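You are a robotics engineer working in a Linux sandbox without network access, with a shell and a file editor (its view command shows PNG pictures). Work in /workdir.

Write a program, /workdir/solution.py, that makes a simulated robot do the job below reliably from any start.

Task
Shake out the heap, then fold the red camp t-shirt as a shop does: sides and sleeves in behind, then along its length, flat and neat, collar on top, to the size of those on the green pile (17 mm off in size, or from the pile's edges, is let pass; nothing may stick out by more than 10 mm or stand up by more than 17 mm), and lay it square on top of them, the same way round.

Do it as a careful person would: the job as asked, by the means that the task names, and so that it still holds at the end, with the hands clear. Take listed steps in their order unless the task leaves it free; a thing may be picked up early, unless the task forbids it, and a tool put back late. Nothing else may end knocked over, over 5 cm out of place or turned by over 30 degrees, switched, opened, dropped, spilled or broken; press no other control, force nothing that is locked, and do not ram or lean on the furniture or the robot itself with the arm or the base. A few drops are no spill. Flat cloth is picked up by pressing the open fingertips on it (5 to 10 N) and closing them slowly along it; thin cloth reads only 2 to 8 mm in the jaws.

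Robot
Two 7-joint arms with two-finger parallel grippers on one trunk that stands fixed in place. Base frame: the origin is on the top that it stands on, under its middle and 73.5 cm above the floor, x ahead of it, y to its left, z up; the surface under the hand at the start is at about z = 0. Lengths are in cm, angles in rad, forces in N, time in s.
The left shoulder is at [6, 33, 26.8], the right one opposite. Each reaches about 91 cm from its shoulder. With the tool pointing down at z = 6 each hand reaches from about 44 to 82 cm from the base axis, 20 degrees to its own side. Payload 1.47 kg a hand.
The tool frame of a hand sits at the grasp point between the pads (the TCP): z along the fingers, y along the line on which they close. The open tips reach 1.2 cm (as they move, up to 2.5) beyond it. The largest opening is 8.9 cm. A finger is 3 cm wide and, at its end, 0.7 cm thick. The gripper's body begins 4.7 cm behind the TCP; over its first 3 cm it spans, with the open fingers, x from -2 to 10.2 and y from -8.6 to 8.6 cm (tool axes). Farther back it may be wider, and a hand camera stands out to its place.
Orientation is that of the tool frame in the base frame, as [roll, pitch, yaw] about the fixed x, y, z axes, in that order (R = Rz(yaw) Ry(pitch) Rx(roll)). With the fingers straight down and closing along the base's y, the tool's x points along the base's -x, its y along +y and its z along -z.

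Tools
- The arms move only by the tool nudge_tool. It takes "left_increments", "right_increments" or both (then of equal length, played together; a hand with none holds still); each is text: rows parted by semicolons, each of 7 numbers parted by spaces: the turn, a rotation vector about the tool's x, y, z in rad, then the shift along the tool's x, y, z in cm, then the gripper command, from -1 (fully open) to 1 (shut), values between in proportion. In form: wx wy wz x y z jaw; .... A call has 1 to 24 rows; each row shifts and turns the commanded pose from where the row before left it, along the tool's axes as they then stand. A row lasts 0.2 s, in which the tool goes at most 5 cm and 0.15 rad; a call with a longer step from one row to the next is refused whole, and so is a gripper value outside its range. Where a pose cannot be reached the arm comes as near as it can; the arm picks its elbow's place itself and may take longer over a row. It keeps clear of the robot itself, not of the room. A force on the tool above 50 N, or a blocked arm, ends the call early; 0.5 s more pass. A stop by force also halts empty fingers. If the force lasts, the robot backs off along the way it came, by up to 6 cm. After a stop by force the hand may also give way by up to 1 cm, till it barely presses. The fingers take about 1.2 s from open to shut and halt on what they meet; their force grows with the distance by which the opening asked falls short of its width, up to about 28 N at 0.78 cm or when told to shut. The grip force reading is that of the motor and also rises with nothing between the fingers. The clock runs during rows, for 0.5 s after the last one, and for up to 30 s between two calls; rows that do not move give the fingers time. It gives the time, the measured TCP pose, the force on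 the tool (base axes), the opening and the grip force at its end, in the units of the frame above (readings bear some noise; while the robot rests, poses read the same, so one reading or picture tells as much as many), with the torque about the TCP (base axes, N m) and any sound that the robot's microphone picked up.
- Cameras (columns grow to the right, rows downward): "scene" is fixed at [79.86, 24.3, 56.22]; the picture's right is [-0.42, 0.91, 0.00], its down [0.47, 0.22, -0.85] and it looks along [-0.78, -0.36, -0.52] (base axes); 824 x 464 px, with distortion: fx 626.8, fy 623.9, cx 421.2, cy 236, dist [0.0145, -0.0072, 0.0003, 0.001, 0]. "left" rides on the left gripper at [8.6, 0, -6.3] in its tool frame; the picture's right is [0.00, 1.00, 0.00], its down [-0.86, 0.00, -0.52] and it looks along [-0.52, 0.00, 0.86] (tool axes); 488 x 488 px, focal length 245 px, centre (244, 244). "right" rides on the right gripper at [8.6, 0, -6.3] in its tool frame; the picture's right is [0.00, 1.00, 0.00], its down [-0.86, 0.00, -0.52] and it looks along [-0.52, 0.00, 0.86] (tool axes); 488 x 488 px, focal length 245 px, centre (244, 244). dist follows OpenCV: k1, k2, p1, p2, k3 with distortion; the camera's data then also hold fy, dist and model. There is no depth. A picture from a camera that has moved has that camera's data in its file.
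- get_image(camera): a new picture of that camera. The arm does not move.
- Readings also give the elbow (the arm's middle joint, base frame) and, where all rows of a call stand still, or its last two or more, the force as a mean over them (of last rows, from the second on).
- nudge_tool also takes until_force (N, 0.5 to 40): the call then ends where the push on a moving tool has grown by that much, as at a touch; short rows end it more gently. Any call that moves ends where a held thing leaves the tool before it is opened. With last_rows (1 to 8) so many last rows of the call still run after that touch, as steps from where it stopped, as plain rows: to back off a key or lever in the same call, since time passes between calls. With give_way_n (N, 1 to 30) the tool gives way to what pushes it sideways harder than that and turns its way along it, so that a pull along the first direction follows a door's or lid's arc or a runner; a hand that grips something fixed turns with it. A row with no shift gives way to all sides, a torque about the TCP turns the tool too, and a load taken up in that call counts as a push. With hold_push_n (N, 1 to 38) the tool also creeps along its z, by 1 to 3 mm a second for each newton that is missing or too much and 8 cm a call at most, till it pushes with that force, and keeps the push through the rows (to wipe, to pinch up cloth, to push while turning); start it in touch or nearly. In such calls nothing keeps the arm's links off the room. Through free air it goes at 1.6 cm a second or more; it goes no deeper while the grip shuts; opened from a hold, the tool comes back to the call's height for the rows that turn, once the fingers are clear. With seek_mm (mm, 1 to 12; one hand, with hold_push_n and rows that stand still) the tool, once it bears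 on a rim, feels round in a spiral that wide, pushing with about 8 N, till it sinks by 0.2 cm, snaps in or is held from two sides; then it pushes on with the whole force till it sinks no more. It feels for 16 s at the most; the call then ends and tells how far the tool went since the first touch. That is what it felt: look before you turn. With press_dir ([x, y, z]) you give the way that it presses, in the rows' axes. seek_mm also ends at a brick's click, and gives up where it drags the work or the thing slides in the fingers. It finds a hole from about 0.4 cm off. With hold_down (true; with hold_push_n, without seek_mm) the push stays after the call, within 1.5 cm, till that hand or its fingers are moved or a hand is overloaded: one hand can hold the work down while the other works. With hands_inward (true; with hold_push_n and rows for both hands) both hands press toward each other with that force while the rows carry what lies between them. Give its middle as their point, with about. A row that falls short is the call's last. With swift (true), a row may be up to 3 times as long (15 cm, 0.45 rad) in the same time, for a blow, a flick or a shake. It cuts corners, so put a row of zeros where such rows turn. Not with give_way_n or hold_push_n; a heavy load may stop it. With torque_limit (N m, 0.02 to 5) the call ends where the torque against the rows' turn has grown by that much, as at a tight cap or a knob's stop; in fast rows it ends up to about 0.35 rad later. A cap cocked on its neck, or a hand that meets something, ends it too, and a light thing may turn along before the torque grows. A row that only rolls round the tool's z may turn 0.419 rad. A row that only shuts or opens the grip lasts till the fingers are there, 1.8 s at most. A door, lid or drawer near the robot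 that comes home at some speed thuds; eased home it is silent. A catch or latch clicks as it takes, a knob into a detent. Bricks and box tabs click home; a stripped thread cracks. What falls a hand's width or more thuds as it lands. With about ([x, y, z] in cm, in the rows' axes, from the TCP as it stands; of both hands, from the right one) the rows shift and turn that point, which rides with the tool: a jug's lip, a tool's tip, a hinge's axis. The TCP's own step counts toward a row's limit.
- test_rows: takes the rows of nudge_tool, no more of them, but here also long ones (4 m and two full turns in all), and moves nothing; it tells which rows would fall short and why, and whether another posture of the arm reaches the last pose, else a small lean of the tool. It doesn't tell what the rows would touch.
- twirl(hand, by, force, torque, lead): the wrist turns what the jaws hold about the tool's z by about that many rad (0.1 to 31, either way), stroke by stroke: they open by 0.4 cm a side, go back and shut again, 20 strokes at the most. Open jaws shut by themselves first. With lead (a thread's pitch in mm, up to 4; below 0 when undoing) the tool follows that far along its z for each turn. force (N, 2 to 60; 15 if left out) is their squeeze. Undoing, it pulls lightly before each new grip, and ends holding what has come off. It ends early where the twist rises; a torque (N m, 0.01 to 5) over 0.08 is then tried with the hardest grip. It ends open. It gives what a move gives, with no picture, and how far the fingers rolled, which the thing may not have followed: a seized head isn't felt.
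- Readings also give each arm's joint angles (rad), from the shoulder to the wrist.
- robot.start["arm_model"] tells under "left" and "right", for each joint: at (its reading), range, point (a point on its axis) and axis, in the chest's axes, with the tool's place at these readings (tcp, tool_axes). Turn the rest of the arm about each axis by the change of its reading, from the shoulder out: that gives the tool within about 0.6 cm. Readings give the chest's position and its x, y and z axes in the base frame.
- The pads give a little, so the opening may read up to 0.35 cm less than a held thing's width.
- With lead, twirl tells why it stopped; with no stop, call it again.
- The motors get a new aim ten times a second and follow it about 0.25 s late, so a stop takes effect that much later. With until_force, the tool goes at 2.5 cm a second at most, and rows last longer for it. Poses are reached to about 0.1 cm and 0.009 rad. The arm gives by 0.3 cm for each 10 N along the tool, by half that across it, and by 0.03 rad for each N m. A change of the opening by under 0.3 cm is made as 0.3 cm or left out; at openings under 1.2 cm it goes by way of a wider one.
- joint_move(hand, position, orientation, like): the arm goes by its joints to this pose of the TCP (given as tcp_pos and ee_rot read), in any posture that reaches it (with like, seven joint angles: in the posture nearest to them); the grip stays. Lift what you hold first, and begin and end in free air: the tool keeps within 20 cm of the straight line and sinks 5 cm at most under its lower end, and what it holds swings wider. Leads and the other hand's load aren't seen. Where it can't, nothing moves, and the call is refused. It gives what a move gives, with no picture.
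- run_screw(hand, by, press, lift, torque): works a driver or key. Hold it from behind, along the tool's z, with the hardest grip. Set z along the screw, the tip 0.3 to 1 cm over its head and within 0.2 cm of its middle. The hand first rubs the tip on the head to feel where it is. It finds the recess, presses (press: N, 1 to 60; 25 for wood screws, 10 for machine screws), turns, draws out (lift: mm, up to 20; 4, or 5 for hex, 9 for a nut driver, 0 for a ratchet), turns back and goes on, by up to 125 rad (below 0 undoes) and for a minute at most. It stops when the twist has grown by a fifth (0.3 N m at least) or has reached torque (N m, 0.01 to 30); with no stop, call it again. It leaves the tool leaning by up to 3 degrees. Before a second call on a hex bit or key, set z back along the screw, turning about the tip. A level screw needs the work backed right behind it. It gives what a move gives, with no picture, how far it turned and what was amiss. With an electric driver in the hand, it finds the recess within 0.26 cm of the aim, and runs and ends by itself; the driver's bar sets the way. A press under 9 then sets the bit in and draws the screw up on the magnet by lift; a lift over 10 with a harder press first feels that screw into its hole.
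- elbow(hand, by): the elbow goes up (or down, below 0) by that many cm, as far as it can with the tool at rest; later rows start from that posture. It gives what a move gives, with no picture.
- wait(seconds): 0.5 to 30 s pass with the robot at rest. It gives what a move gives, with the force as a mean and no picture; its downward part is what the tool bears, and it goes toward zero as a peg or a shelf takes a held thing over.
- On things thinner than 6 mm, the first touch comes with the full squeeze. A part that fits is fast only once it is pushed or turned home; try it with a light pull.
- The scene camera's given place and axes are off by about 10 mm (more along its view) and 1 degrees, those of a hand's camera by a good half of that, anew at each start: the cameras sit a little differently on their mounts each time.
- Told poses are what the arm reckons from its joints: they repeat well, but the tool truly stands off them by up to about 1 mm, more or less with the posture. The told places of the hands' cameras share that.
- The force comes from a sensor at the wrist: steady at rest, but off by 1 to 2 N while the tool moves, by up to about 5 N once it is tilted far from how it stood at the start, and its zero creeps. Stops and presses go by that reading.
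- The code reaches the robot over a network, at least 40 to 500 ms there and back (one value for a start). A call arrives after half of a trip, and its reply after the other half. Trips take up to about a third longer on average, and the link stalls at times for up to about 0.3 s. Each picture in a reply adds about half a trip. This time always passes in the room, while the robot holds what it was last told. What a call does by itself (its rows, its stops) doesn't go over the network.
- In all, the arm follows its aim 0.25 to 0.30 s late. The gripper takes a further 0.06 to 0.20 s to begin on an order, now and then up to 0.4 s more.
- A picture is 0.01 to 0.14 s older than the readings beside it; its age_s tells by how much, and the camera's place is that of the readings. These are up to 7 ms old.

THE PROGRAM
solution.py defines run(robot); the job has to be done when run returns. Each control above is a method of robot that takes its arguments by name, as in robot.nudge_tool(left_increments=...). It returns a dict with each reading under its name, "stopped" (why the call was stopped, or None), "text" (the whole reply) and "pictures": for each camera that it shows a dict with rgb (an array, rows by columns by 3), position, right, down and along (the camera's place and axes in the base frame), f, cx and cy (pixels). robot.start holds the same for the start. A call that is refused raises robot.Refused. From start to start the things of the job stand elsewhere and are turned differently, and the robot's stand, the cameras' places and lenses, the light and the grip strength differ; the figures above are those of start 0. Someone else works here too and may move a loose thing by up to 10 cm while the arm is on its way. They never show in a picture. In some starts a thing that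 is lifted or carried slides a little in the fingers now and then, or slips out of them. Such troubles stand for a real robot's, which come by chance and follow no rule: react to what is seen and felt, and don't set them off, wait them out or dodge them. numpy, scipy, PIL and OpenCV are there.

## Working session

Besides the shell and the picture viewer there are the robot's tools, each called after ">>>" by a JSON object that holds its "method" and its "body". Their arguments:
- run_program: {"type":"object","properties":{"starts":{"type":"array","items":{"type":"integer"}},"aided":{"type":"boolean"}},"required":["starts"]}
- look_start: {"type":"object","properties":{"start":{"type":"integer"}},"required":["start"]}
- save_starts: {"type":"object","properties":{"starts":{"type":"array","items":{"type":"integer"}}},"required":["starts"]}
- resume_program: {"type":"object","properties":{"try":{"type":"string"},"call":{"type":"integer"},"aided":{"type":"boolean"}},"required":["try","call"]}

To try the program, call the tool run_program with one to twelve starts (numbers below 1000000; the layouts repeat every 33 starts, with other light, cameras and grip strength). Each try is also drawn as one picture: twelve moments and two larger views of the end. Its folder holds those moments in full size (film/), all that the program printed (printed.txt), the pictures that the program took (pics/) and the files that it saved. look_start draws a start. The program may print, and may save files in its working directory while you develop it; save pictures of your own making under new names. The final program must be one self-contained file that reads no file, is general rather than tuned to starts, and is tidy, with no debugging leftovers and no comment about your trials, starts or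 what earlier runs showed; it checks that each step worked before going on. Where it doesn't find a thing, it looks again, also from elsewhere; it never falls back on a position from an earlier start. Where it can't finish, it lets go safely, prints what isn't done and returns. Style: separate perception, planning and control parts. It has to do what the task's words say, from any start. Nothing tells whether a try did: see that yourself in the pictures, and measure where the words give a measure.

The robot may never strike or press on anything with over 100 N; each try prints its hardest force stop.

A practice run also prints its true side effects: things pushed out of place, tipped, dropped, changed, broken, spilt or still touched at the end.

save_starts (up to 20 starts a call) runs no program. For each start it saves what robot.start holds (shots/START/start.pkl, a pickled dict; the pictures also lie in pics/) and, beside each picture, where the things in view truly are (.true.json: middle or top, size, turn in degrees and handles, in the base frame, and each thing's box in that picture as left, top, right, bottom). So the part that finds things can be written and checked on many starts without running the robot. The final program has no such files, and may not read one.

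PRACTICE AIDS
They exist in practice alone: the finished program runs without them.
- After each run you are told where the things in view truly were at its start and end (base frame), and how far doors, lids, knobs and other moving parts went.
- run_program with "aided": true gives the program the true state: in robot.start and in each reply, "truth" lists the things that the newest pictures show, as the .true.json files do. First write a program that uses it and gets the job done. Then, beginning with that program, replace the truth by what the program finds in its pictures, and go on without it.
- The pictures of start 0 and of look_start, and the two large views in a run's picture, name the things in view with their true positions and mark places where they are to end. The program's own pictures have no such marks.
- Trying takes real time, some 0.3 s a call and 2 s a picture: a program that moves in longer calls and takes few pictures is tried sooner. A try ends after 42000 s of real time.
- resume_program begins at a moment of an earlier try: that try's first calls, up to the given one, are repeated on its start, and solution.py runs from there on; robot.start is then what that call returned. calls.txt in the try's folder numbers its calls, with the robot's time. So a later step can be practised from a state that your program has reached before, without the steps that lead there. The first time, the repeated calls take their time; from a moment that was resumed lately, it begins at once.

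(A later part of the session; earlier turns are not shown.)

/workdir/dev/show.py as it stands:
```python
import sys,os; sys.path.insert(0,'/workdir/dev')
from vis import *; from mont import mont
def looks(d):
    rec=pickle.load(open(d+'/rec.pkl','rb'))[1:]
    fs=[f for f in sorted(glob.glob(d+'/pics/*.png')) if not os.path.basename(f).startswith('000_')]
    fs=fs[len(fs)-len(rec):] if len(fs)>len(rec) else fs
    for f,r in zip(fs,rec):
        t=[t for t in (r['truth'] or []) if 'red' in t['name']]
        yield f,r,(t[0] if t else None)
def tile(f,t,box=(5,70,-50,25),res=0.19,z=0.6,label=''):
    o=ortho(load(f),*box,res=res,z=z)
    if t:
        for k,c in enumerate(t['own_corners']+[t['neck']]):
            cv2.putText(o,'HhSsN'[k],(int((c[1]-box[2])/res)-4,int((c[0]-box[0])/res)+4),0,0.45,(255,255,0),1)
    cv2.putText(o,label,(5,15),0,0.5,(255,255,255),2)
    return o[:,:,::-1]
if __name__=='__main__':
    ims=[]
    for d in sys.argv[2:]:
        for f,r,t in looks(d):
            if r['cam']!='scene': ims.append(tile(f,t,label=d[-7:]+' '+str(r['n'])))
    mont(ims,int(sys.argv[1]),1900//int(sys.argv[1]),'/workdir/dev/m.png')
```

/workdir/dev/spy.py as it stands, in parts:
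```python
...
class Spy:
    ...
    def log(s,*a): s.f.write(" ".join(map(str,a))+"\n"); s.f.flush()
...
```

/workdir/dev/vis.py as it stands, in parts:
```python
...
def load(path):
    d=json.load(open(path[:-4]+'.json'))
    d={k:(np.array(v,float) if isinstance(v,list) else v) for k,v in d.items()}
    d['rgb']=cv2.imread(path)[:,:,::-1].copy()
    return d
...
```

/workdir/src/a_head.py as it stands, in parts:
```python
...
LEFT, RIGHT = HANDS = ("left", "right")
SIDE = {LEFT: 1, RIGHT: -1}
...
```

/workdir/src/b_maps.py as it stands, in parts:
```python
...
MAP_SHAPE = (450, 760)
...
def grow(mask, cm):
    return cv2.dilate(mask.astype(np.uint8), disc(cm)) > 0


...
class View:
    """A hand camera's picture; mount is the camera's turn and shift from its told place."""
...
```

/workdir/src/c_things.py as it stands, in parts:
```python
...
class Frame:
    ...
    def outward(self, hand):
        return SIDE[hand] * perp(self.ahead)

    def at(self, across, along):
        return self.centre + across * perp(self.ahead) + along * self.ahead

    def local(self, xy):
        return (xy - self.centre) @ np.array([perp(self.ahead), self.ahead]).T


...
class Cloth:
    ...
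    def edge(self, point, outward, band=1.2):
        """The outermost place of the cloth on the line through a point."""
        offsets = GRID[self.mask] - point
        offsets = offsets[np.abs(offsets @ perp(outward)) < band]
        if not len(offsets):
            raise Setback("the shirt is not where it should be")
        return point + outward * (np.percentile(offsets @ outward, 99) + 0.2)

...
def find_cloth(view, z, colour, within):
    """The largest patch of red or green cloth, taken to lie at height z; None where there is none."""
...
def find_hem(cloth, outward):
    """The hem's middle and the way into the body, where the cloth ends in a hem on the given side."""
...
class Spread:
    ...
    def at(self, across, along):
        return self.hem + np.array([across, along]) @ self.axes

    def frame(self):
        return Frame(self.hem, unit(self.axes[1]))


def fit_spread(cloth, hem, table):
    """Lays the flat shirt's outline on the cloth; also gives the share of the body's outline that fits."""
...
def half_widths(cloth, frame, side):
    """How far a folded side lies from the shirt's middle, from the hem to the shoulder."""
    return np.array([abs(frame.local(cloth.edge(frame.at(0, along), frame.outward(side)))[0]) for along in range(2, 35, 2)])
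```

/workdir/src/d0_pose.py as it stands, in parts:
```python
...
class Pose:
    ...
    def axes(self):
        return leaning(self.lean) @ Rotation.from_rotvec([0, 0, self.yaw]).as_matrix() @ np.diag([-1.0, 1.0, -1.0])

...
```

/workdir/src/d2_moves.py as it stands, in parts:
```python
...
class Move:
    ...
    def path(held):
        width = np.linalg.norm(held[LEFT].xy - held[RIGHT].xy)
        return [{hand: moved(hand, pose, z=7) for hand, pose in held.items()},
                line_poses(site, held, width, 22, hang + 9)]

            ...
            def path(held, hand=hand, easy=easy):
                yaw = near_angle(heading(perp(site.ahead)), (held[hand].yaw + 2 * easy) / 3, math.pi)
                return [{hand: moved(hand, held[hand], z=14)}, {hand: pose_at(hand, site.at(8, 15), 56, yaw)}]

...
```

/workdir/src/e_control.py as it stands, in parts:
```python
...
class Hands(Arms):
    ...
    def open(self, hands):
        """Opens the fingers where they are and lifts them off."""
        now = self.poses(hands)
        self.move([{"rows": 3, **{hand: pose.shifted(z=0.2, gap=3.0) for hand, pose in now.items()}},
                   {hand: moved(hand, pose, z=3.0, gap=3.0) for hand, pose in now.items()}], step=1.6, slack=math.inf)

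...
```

```bash
cd /workdir; cat > dev/fs.py <<'EOF'
"side folds: where the hands went, and what was refused"
import re,glob,sys
for d in sorted(sum((glob.glob('/workdir/runs/'+p) for p in sys.argv[1:]),[])):
    try: L=open(d+'/log.txt').read().split('\n')
    except: continue
    for i,l in enumerate(L):
        if re.match(r'\[\d+\] (fold_side|fold_parts)/carry',l) and not re.match(r'\[\d+\] (fold_side|fold_parts)/carry',L[i-1]):
            j=i-1
            while ' look ' not in L[j]: j-=1
            pre=L[j:i]
            hov=[x for x in pre if 'take/take' in x][0]
            P=re.findall(r'\| ([lr]) (\[[^]]*\])',hov)
            fails=[re.sub(r'.*can_reach ','',x)[:60] for x in pre if 'can_reach ' in x]+[re.sub(r'.*swing ','X',x)[:22] for x in pre if 'REFUSED' in x]
            print(d[-11:].replace('start',''),'L%d'%(int(d.split('start')[-1])%33),*[h+p for h,p in P],*sorted(set(fails)))
EOF
python3 dev/fs.py '03[3-7]*' | cut -c1-250; head -30 dev/feas.py
```

```text
035_67 L1 l[21.3,-16.7,3.1] r[49.6,-26.0,3.0]
035_67 L1 l[49.7,22.2,3.1] r[21.1,14.4,3.1]
035_68 L2 l[13.7,-14.9,3.0] r[42.2,-25.0,3.0]
035_68 L2 l[44.4,22.4,3.1] r[15.2,15.9,3.0]
035_72 L6 l[23.0,-17.9,3.1] r[52.1,-24.9,3.0]
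035_72 L6 l[49.9,22.4,3.0] r[21.6,11.8,3.1]
035_81 L15 l[26.8,-36.6,3.1] r[56.8,-38.8,3.0]
035_81 L15 l[45.3,8.3,3.1] r[19.7,-7.4,3.1]
035_84 L18 l[34.1,-32.4,3.1] r[8.3,-17.0,3.1] Xleft [34, -32, 18] it Xleft [8, -17, 18] it  Xright [34, -32, 18] i l (row 1: the arm would meet the other arm; short by 18.7 cm l (row 1: the arm would meet the other arm; short by 4.1 cm  l (row 3: the
035_84 L18 l[46.1,14.4,3.1] r[15.8,12.8,3.1]
035_87 L21 l[33.8,-33.2,3.1] r[9.2,-16.2,3.1] Xleft [34, -33, 18] it Xleft [9, -16, 18] it  l (row 1: the arm would meet the other arm; short by 2.7 cm 
035_87 L21 l[48.2,12.7,3.1] r[18.1,13.1,3.1]
035_96 L30 l[37.2,-33.0,3.1] r[11.8,-19.6,3.1] Xleft [12, -20, 18] it Xleft [37, -33, 18] it l (row 1: the arm would meet the other arm; short by 5.8 cm 
035_96 L30 l[48.5,11.9,3.1] r[18.9,10.1,3.1]
036_37 L4 l[15.3,-2.8,3.1] r[33.3,-26.3,3.0]
036_37 L4 l[14.4,-3.1,3.1] r[32.1,-27.1,3.0]
036_41 L8 l[21.1,-15.0,3.1] r[48.5,-24.0,3.1]
036_41 L8 l[51.0,23.3,3.1] r[22.4,15.6,3.1]
036_43 L10 l[25.4,-35.6,3.1] r[56.1,-38.2,3.2]
036_43 L10 l[46.8,7.1,3.1] r[19.4,-5.4,3.1]
036_50 L17 l[29.1,-32.5,3.2] r[56.9,-39.8,3.1]
036_54 L21 l[14.8,-16.9,3.1] r[41.3,-29.3,3.1]
036_54 L21 l[50.8,14.7,3.3] r[21.3,12.7,3.1]
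036_54 L21 l[16.0,-17.4,3.0] r[43.0,-30.6,3.1]
036_55 L22 l[28.4,-29.8,3.1] r[56.9,-35.9,3.0]
036_55 L22 l[54.5,10.8,3.1] r[26.7,1.4,3.0]
036_58 L25 l[21.8,-25.9,3.0] r[50.9,-32.7,3.2]
036_63 L30 l[11.8,-14.2,3.1] r[37.2,-29.4,3.1]
036_63 L30 l[50.5,15.9,3.2] r[20.2,14.9,3.0]
036_63 L30 l[12.3,-14.8,3.2] r[37.0,-30.6,3.1]
036_63 L30 l[50.1,15.6,3.0] r[20.0,14.7,3.1]
036_64 L31 l[9.7,-11.6,3.0] r[23.1,-38.3,3.1]
036_65 L32 l[25.5,-35.9,3.1] r[55.2,-39.9,3.1]
037_68 L2 l[22.2,-19.1,3.2] r[47.5,-24.8,3.1]
037_68 L2 l[45.7,21.9,3.1] r[18.2,11.7,3.1]
037_96 L30 l[27.0,47.0,30.5] r[13.6,-15.3,3.1]
037_96 L30 l[27.0,47.0,30.5] r[36.9,-27.5,3.1]
037_97 L31 l[27.1,47.0,30.5] r[10.1,-13.8,3.1]
037_97 L31 l[27.1,47.0,30.5] r[26.6,-38.2,3.1]
def flat_cloth(F,pts=OUTLINE):
    m=np.zeros(MAP_SHAPE,np.uint8); cv2.fillPoly(m,[to_cell(np.array([F.at(*p) for p in pts])).round().astype(np.int32)],1); return Cloth(m>0,m>9,True)
def run(robot):
    A=Arms(robot); f=open("log.txt","w"); key=round(robot.start["left_tcp_pos"][0],1)
    th={41.6:0,36.5:-20,44.6:20,38.0:-40}[key]
    A.move([SURVEY[0]],slack=9)
    def why(legs):
        track=A.track([{h:l[h] for h in HANDS if h in l} for l in legs],200.,1.6); r=robot.test_rows(**A.increments(track,0,24))
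        return [k[0]+v[v.find("("):][:60] for k,v in r.items() if "fall short" in k]
    for x in (8,12,16,20,24):
        for y in (-20,-15,-10,-5,0):
            F=Frame(np.array([x,y],float),direction(rad(th))); c=flat_cloth(F); S=Spread(F.centre,np.array([perp(F.ahead),F.ahead]))
            A.move([{RIGHT:view_pose((*F.at(0,21),58),rad(th)-math.pi),LEFT:parked(LEFT,3.5)}],slack=50)
            out=[]; notes=[]
            for side in (RIGHT,LEFT):
                res=[why(m.preview()) for m in side_folds(c,S,side,9.2,0)]; out.append("".join("." if r else "Y" for r in res)); notes+=res[-2:] if all(res) else []
            strip=Box(F.at(0,21),F.ahead,18.6,42); c=flat_cloth(F,mirrored([[9.3,0],[9.3,39.6],[4.5,42]])); s=""
            for m in length_folds(c,strip,22.3,0):
                r=why(m.preview()); s+="." if r else "Y"
                if not r: break
            out.append(s.ljust(10)); notes+=[r] if r else []
            pk=Box(F.at(0,8),F.ahead,18.6,22.3); c=Cloth(pk.mask(),None,True); m=next(transfers(c,pk,pk,0)); r=why(m.preview()[:5]); out.append("." if r else "Y")
            r2=why([{h:pose_at(h,F.at(SIDE[h]*14,a),z,near_angle(rad(90+th),easy_yaw(h,F.at(SIDE[h]*14,15)),math.pi)) for h in HANDS} for a,z in ((25,46),(44,43),(4.8,3),(1.8,0.8),(-1,0.8),(-2,10))]); out.append("." if r2 else "Y")
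            print(th,x,y,*out,"|",notes,r,r2,file=f,flush=True)
```

```bash
cd /workdir; cat dev/side.py; cat dev/geo.py; ls runs | cut -c1-3 | sort | uniq -c | tr '\n' ' '; ls old; grep -n "hem, 1.8" old/*/d2_moves.py old/*.py 2>/dev/null | cut -c1-220
```

```text
"signed error of the side folds (outward positive) against the plan"
import sys,re; sys.path.insert(0,'/workdir/dev')
from sh import *
for d in sorted(sum((glob.glob('/workdir/runs/'+p) for p in sys.argv[1:]),[])):
    rec=pickle.load(open(d+'/rec.pkl','rb')); N=rec[0]['notes']; T=np.unpackbits(N['table']).reshape(MAP_SHAPE)>0
    log=open(d+'/log.txt').read().split('\n'); folds=[int(l[1:l.index(']')]) for l in log if 'fold_side/carry' in l]
    if not folds: continue
    L={r['n']:(f,r,t) for f,r,t in looks(d) if 'seek' in r['tag']}; A=np.array(N['folding']['ahead']); half=N['pile']['width']/2; S=None; k=0; done=set()
    def cl(n,z): f,r,t=L[n]; return find_cloth(View(r['cam'],load(f),N['mounts'][r['cam']]),z,'red',grow(T,6)),t
    for n in folds:
        a=max(m for m in L if m<n); b=min([m for m in L if m>n],default=None)
        if b is None or a in done: continue
        done.add(a); c,t=cl(a,0.5); first=t['lies_open']>0.85
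        if first: S=None
        h=S.frame() if S else find_hem(c,-A)
        if not h: continue
        S,_=fit_spread(c,h,T,HANDS if first else [LEFT]); F=S.frame(); side=RIGHT if first else LEFT; c2,t2=cl(b,0.8); o=F.outward(side)
        try: e=[(c2.edge(p,o)-p)@o for p in (F.at(SIDE[side]*half,x) for x in (2,8,14,20,26,32,36))]
        except Setback: continue
        mv=[(c2.edge(p,-o)-c.edge(p,-o))@o for p in (F.at(0,x) for x in (3,20))]
        g=[l for l in log if l.startswith(f'[{n}]')][0]
        print(d[-7:],side[0],np.round(e,1),'mean %.1f'%np.mean(e),'other side moved',np.round(mv,1),'wscale %.3f'%np.linalg.norm(S.axes[0]),re.findall(r'g\d\.\d+',g))
"fold geometry: strip before the length fold, packet, place on the pile"
import sys,re; sys.path.insert(0,'/workdir/dev')
from sh import *
for d in sorted(sum((glob.glob('/workdir/runs/'+p) for p in sys.argv[1:]),[])):
    rec=pickle.load(open(d+'/rec.pkl','rb')); N=rec[0]['notes']; T=np.unpackbits(N['table']).reshape(MAP_SHAPE)>0; out=[]; last=None
    for f,r,t in [x for x in looks(d) if 'seek' in x[1]['tag']]:
        v=View(r['cam'],load(f),N['mounts'][r['cam']])
        if not t or (t['own_corners'],v.eye[2]>54)==last: continue
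        if v.eye[2]>54 and 0.5<t['lies_open']<0.6:
            c=find_cloth(v,0.8,'red',grow(T,6))
            if not c.whole or c.shows_front(): continue
            b=find_strip(c,N['folding']['ahead'])
            if b.width>25: continue
            w=[np.linalg.norm(c.edge(b.at(0,a),b.outward(LEFT))-c.edge(b.at(0,a),b.outward(RIGHT))) for a in (-17,-5,5,13)]
            out.append(f"strip#{r['n']} z{t['top_z']} L{b.length:.1f} w{np.round(w,1)} neck{b.local(np.array(t['neck'][:2])).round(1)}")
        elif v.eye[2]<48.5 and t['lies_open']<0.36:
            c=find_cloth(v,v.eye[2]-40.5,'red',grow(T,6))
            if not c.shows_front(): continue
            b=c.folded_box(N['pile']['ahead'] if t['top_z']>6.5 else N['folding']['ahead']); s=f"packet#{r['n']} z{t['top_z']} {b.width:.1f}x{b.length:.1f}"
            g=[q for q in r['truth'] or [] if 'green' in q['name'] and q['centre'][2]>3]
            if t['top_z']>6.5 and g:
                G=Frame(np.array(g[0]['centre'][:2]),direction(rad(g[0]['yaw']-90))); q=G.local(GRID[c.mask])
                s+=f" off{G.local(b.centre).round(1)} {np.degrees(heading(b.ahead)-heading(G.ahead)):.0f}deg edges R{q[:,0].min()+9.45:.1f} L{q[:,0].max()-9.45:.1f} collar{q[:,1].min()+11.45:.1f} fold{q[:,1].max()-11.45:.1f}"
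            out.append(s)
        else: continue
        last=(t['own_corners'],v.eye[2]>54)
    if out: print(d.split('/')[-1],*out,sep='\n    ')
      1 002       1 004       1 005       4 006      12 007       8 008       1 009       1 010      12 011       1 012       1 013       1 014       1 015       1 016       1 017       1 018       1 019       1 020       1 021       1 022       1 023      12 024       9 025       4 026      12 028       1 029       1 030      12 031      12 032       1 033       1 034      12 035      12 036      12 037 src1
src_028
src_031
src_032
src_034
src_035
src_036
src_037
old/src_028/d2_moves.py:192:            parts = {other(at_sleeve): (hem, 1.8, 1.6, 1.4, rad(30) * tilt),
old/src_031/d2_moves.py:201:            parts = {other(at_sleeve): (hem, 1.8, 1.6, -0.5, rad(30) * tilt),
old/src_032/d2_moves.py:205:            parts = {other(at_sleeve): (hem, 1.8, 1.6, -0.5, rad(30) * tilt),
old/src_034/d2_moves.py:206:            parts = {other(at_sleeve): (hem, 1.8, 1.6, -0.5, rad(30) * tilt),
old/src_035/d2_moves.py:206:            parts = {other(at_sleeve): (hem, 1.8, 1.6, -0.5, rad(30) * tilt),
old/src_036/d2_moves.py:221:        parts = {other(at_sleeve): (hem, 1.8, 1.6, 0.9, rad(30) * tilt), at_sleeve: (sleeve, 2.2, 1.9, 0.5, rad(15) * tilt)}
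```

```bash
cd /workdir; cat > dev/side.py <<'EOF'
"signed error of the side folds (outward positive) against the plan"
import sys,re; sys.path.insert(0,'/workdir/dev')
from sh import *
for d in sorted(sum((glob.glob('/workdir/runs/'+p) for p in sys.argv[1:]),[])):
    rec=pickle.load(open(d+'/rec.pkl','rb')); N=rec[0]['notes']; T=np.unpackbits(N['table']).reshape(MAP_SHAPE)>0
    log=open(d+'/log.txt').read().split('\n'); folds=[int(l[1:l.index(']')]) for l in log if re.search('fold_(side|parts)/carry',l)]
    if not folds: continue
    L={r['n']:(f,r,t) for f,r,t in looks(d) if 'seek' in r['tag']}; A=np.array(N['folding']['ahead']); half=N['pile']['width']/2; S=None; k=0; done=set()
    def cl(n,z): f,r,t=L[n]; return find_cloth(View(r['cam'],load(f),N['mounts'][r['cam']]),z,'red',grow(T,6)),t
    def line(n): return [l for l in log if l.startswith(f'[{n}]')][0]
    for n in folds:
        a=max(m for m in L if m<n); b=min([m for m in L if m>n],default=None)
        if b is None or a in done: continue
        done.add(a); c,t=cl(a,0.5); c2,t2=cl(b,0.8)
        C,C2=np.array(t['own_corners'])[:,:2],np.array(t2['own_corners'])[:,:2]; mvd=np.linalg.norm(C2-C,axis=1)
        side=RIGHT if mvd[0]+mvd[3]>mvd[1]+mvd[2] else LEFT
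        if side==RIGHT and np.linalg.norm(C[0]-C[1])>27:
            h=find_hem(c,-A)
            if not h: continue
            S,_=fit_spread(c,h,T)
        if not S: continue
        F=S.frame(); o=F.outward(side); hf=half
        if side==LEFT: hf-=np.clip(np.median(half_widths(c,F,RIGHT)-half),-0.8,0.8)
        try: e=[(c2.edge(p,o)-p)@o for p in (F.at(SIDE[side]*hf,x) for x in (2,8,14,20,26,32,36))]
        except Setback: continue
        mv=[(c2.edge(p,-o)-c.edge(p,-o))@o for p in (F.at(0,x) for x in (3,20))]
        P=lambda n:{h:np.array(eval(p)) for h,p in re.findall(r'\| ([lr]) (\[[^]]*\])',line(n))}
        k=n
        while 'take/take' not in line(k): k-=1
        p0,p1=P(k),P(n); hh=min(p0,key=lambda h:F.local(p0[h][:2])[1]+100*(p0[h][2]>9))
        print(d[-11:].replace('start',''),side[0],' '.join(f'{x:4.1f}' for x in e),'| other',np.round(mv,1),'w%.3f'%np.linalg.norm(S.axes[0]),re.findall(r'g0\.\d+',line(k)),'hem',hh,F.local(p0[hh][:2]).round(1),'corner moved %.1f'%mvd[side==LEFT], 'z',C.shape and t['own_corners'][side==LEFT][2])
EOF
cd dev; python3 side.py '03[1-7]*' 2>&1 | cut -c1-200
```

```text
Traceback (most recent call last):
  File "/workdir/dev/side.py", line 29, in <module>
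    while 'take/take' not in line(k): k-=1
                             ~~~~^^^
  File "/workdir/dev/side.py", line 10, in line
    def line(n): return [l for l in log if l.startswith(f'[{n}]')][0]
                        ~~~~~~~~~~~~~~~~~~~~~~~~~~~~~~~~~~~~~~~~~~^^^
IndexError: list index out of range
```

```bash
cd /workdir/dev; sed -i "s/while 'take\/take' not in line(k): k-=1/while not re.search('take\/take|pinch\/|\/pinch|\/take ',line(k)): k-=1/" side.py; python3 side.py '03[4-7]*' 2>&1 | cut -c1-200
```

```text
Traceback (most recent call last):
  File "/workdir/dev/side.py", line 31, in <module>
    print(d[-11:].replace('start',''),side[0],' '.join(f'{x:4.1f}' for x in e),'| other',np.round(mv,1),'w%.3f'%np.linalg.norm(S.axes[0]),re.findall(r'g0\.\d+',line(k)),'hem',hh,F.local(p0[hh][:2]).ro
                                                                                                                                                                                                        
TypeError: only length-1 arrays can be converted to Python scalars
```

```bash
cd /workdir/dev; sed -i "s/mvd\[side==LEFT\]/mvd[int(side==LEFT)]/; s/\['own_corners'\]\[side==LEFT\]/['own_corners'][int(side==LEFT)]/" side.py; python3 side.py '03[2-7]*' 2>&1 | cut -c1-200
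```

```text
032_62 r -0.3 -0.4 -0.6 -0.6 -0.8 -0.6 -0.8 | other [0.2 0. ] w1.016 ['g0.23', 'g0.21'] hem l [-14.    3.7] corner moved 12.8 z 0.3
032_62 l -2.1 -1.7 -1.3 -1.3 -1.1 -1.0 -1.1 | other [-0.  -0.1] w1.016 ['g0.31', 'g0.29'] hem r [13.8  2.5] corner moved 13.4 z 1.6
035_67 r -0.5 -0.5 -0.8 -1.2 -1.2 -1.1 -1.1 | other [0.2 0.2] w1.024 ['g0.25', 'g0.25'] hem l [-14.4   3.6] corner moved 13.4 z 1.3
035_67 l -0.1  0.1  0.0  0.1 -0.0  0.1  0.2 | other [-0.1 -0.1] w1.024 ['g0.32', 'g0.47'] hem r [14.2  2.3] corner moved 7.6 z 0.6
035_68 r -1.7 -1.4 -1.2 -1.1 -1.2 -1.1 -1.0 | other [0.2 0.1] w1.019 ['g0.36', 'g0.53'] hem l [-14.3   3.6] corner moved 15.5 z 1.2
035_68 l -2.2 -1.5 -1.2 -1.1 -1.1 -0.9 -0.8 | other [-0.9 -0.1] w1.019 ['g0.23', 'g0.32'] hem r [14.   2.7] corner moved 13.7 z 1.6
035_72 r -0.8 -1.0 -0.9 -0.9 -0.8 -0.5 -0.9 | other [0.1 0.3] w1.002 ['g0.26', 'g0.36'] hem l [-13.8   2.8] corner moved 11.9 z 1.3
035_72 l -2.3 -2.1 -1.9 -2.2 -2.0 -2.1 -2.0 | other [0.1 0.1] w1.002 ['g0.23', 'g0.26'] hem r [13.7  3.2] corner moved 14.4 z 1.4
035_81 r -1.1 -0.6 -0.5 -0.5 -0.9 -0.7 -0.7 | other [0.1 0.2] w1.012 ['g0.31', 'g0.23'] hem l [-13.9   3.2] corner moved 13.8 z 2.0
035_81 l -1.8 -1.8 -2.0 -2.1 -1.6 -1.6 -1.6 | other [-0.2 -0.4] w1.012 ['g0.29', 'g0.23'] hem r [13.8  2.8] corner moved 12.5 z 0.9
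035_84 r -0.5 -0.8 -0.8 -1.1 -1.5 -1.6 -1.7 | other [0.  0.2] w1.035 ['g0.28', 'g0.24'] hem r [-13.5   2.8] corner moved 13.0 z 1.2
035_84 l  3.7  6.6  4.8  2.6  0.6 -1.0 -1.9 | other [9.1 3.6] w1.035 ['g0.24', 'g0.44'] hem r [14.6  3.3] corner moved 4.4 z 1.5
035_87 r -0.3 -0.5 -0.7 -0.8 -1.0 -1.2 -1.2 | other [0.  0.3] w1.014 ['g0.2', 'g0.2'] hem r [-13.7   3.1] corner moved 13.2 z 1.7
035_87 l -1.3 -1.2 -1.3 -1.5 -1.9 -2.2 -2.2 | other [ 0.1 -0.1] w1.014 ['g0.24', 'g0.24'] hem r [14.1  2.8] corner moved 13.6 z 1.4
035_96 r -0.4 -0.2 -0.3 -0.8 -1.0 -1.0 -1.1 | other [0.1 0.3] w1.019 ['g0.29', 'g0.15'] hem r [-13.5   2.8] corner moved 9.9 z 0.7
035_96 l -1.9 -1.7 -1.7 -1.8 -2.1 -2.3 -2.5 | other [ 0.  -0.3] w1.019 ['g0.33', 'g0.2'] hem r [14.4  3. ] corner moved 14.4 z 1.5
036_37 r -0.7 -0.4 -0.4 -0.5 -0.6 -0.7 -1.2 | other [-0. -0.] w1.007 ['g0.28', 'g0.28'] hem l [-14.1   2.7] corner moved 12.8 z 1.3
036_37 r  0.3  0.4  0.3  0.2 -0.1  0.2 -0.6 | other [ 0. -0.] w1.006 ['g0.32', 'g0.24'] hem l [-13.9   2.7] corner moved 11.4 z 1.5
036_41 r -0.6 -0.1 -0.2 -0.4 -0.3 -0.2 -0.3 | other [-0.2  0. ] w1.016 ['g0.51', 'g0.29'] hem l [-13.9   2.4] corner moved 12.4 z 1.7
036_41 l -0.3 -0.1 -0.3 -0.5 -0.4 -0.2 -0.3 | other [-0.2 -0.2] w1.016 ['g0.4', 'g0.48'] hem r [14.3  3.5] corner moved 11.5 z 1.5
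036_43 r -1.1 -0.8 -0.3 -0.2 -0.3 -0.2 -0.2 | other [-0.1 -0.2] w0.992 ['g0.36', 'g0.29'] hem l [-14.1   3.6] corner moved 13.2 z 0.8
036_43 l  0.6  0.6  0.4  0.3  0.2  0.0 -0.3 | other [-0.2 -0. ] w0.992 ['g0.24', 'g0.32'] hem r [14.2  2.9] corner moved 8.8 z 0.7
036_50 r -3.0 -2.7 -2.2 -1.7 -1.6 -1.4 -1.3 | other [0.3 0.1] w1.003 ['g0.29', 'g0.53'] hem l [-13.9   4.1] corner moved 14.2 z 1.5
036_54 r -1.0 -0.8 -0.5 -0.5 -0.7 -0.8 -0.8 | other [0.3 0.1] w1.002 ['g0.24', 'g0.48'] hem l [-13.9   3.2] corner moved 12.5 z 1.5
036_54 l -1.3 -0.7 -0.5 -0.3 -0.1 -0.2 -0.2 | other [-0.5 -0. ] w1.002 ['g0.27', 'g0.27'] hem r [14.   2.9] corner moved 11.8 z 1.2
036_54 r -1.9 -1.3 -1.0 -0.7 -0.7 -0.6 -0.5 | other [0.4 0.4] w1.007 ['g0.2', 'g0.36'] hem l [-14.1   3.3] corner moved 14.1 z 1.3
036_55 r -1.4 -0.5 -0.2 -0.1 -0.4 -0.2 -0.8 | other [-0.   0.1] w1.024 ['g0.35', 'g0.35'] hem l [-14.4   2.9] corner moved 13.7 z 1.6
036_55 l -1.1 -0.8 -0.8 -0.7 -0.8 -1.0 -1.1 | other [-0.6 -0.6] w1.024 ['g0.32', 'g0.48'] hem r [14.5  2.9] corner moved 13.5 z 1.6
036_58 r -0.7 -0.4 -0.5 -0.4 -0.5 -0.7 -1.1 | other [-0.   0.2] w1.006 ['g0.29', 'g0.32'] hem l [-14.    2.6] corner moved 13.2 z 1.6
036_63 r  0.2  0.5  0.4  0.2 -0.1 -0.1 -0.1 | other [0.1 0.2] w1.008 ['g0.2', 'g0.2'] hem l [-14.1   2.8] corner moved 11.6 z 1.7
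036_63 l -0.1  0.2 -0.0 -0.3 -0.3 -0.1 -0.1 | other [-0.  -0.1] w1.008 ['g0.33', 'g0.23'] hem r [13.8  3.6] corner moved 11.8 z 0.8
036_63 r  0.1  0.1 -0.0 -0.4 -0.9 -1.0 -1.4 | other [0.3 0.2] w1.018 ['g0.29', 'g0.33'] hem l [-13.9   2.9] corner moved 10.5 z 1.3
036_63 l  0.2  0.4  0.3  0.4  0.2  0.3  0.1 | other [ 0.1 -0.1] w1.018 ['g0.23', 'g0.23'] hem r [14.1  2.8] corner moved 11.1 z 1.1
036_64 r  0.6  0.9  0.6  0.1 -0.1 -0.1 -0.2 | other [0.2 0.1] w1.016 ['g0.27', 'g0.23'] hem l [-14.    3.2] corner moved 10.8 z 1.7
036_65 r -1.8 -1.2 -0.6 -0.5 -0.7 -0.6 -1.0 | other [0.4 0.3] w0.991 ['g0.29', 'g0.26'] hem l [-13.8   2.9] corner moved 13.2 z 1.2
037_68 r  0.9  1.1  0.8  0.2 -0.0  0.0 -1.2 | other [0.2 0.2] w1.022 ['g0.44', 'g0.32'] hem l [-14.3   5.5] corner moved 11.1 z 1.6
037_68 l  0.3  0.7  0.4  0.1 -0.2 -0.0 -0.3 | other [0.  0.1] w1.022 ['g0.23', 'g0.23'] hem r [14.2  3.4] corner moved 11.8 z 1.4
037_96 r  1.0  1.2  1.8  3.5 11.1 12.0  7.1 | other [0.  0.1] w1.026 ['g0.24'] hem r [-14.1   6.5] corner moved 9.9 z 1.5
037_96 r  0.9  1.2  1.6  1.2  0.8  0.4 -0.1 | other [0.1 0. ] w1.026 ['g0.29'] hem r [-18.8  32.5] corner moved 0.1 z 1.6
037_97 r  1.5  2.1  2.7  4.3  7.7 11.7  7.6 | other [0.  0.1] w1.018 ['g0.26'] hem r [-14.1   3.6] corner moved 8.9 z 1.2
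037_97 r  1.5  2.0  1.2  0.7  0.2  0.1 -0.0 | other [0.2 0. ] w1.018 ['g0.56'] hem r [-19.   32.6] corner moved 0.2 z 1.2
```

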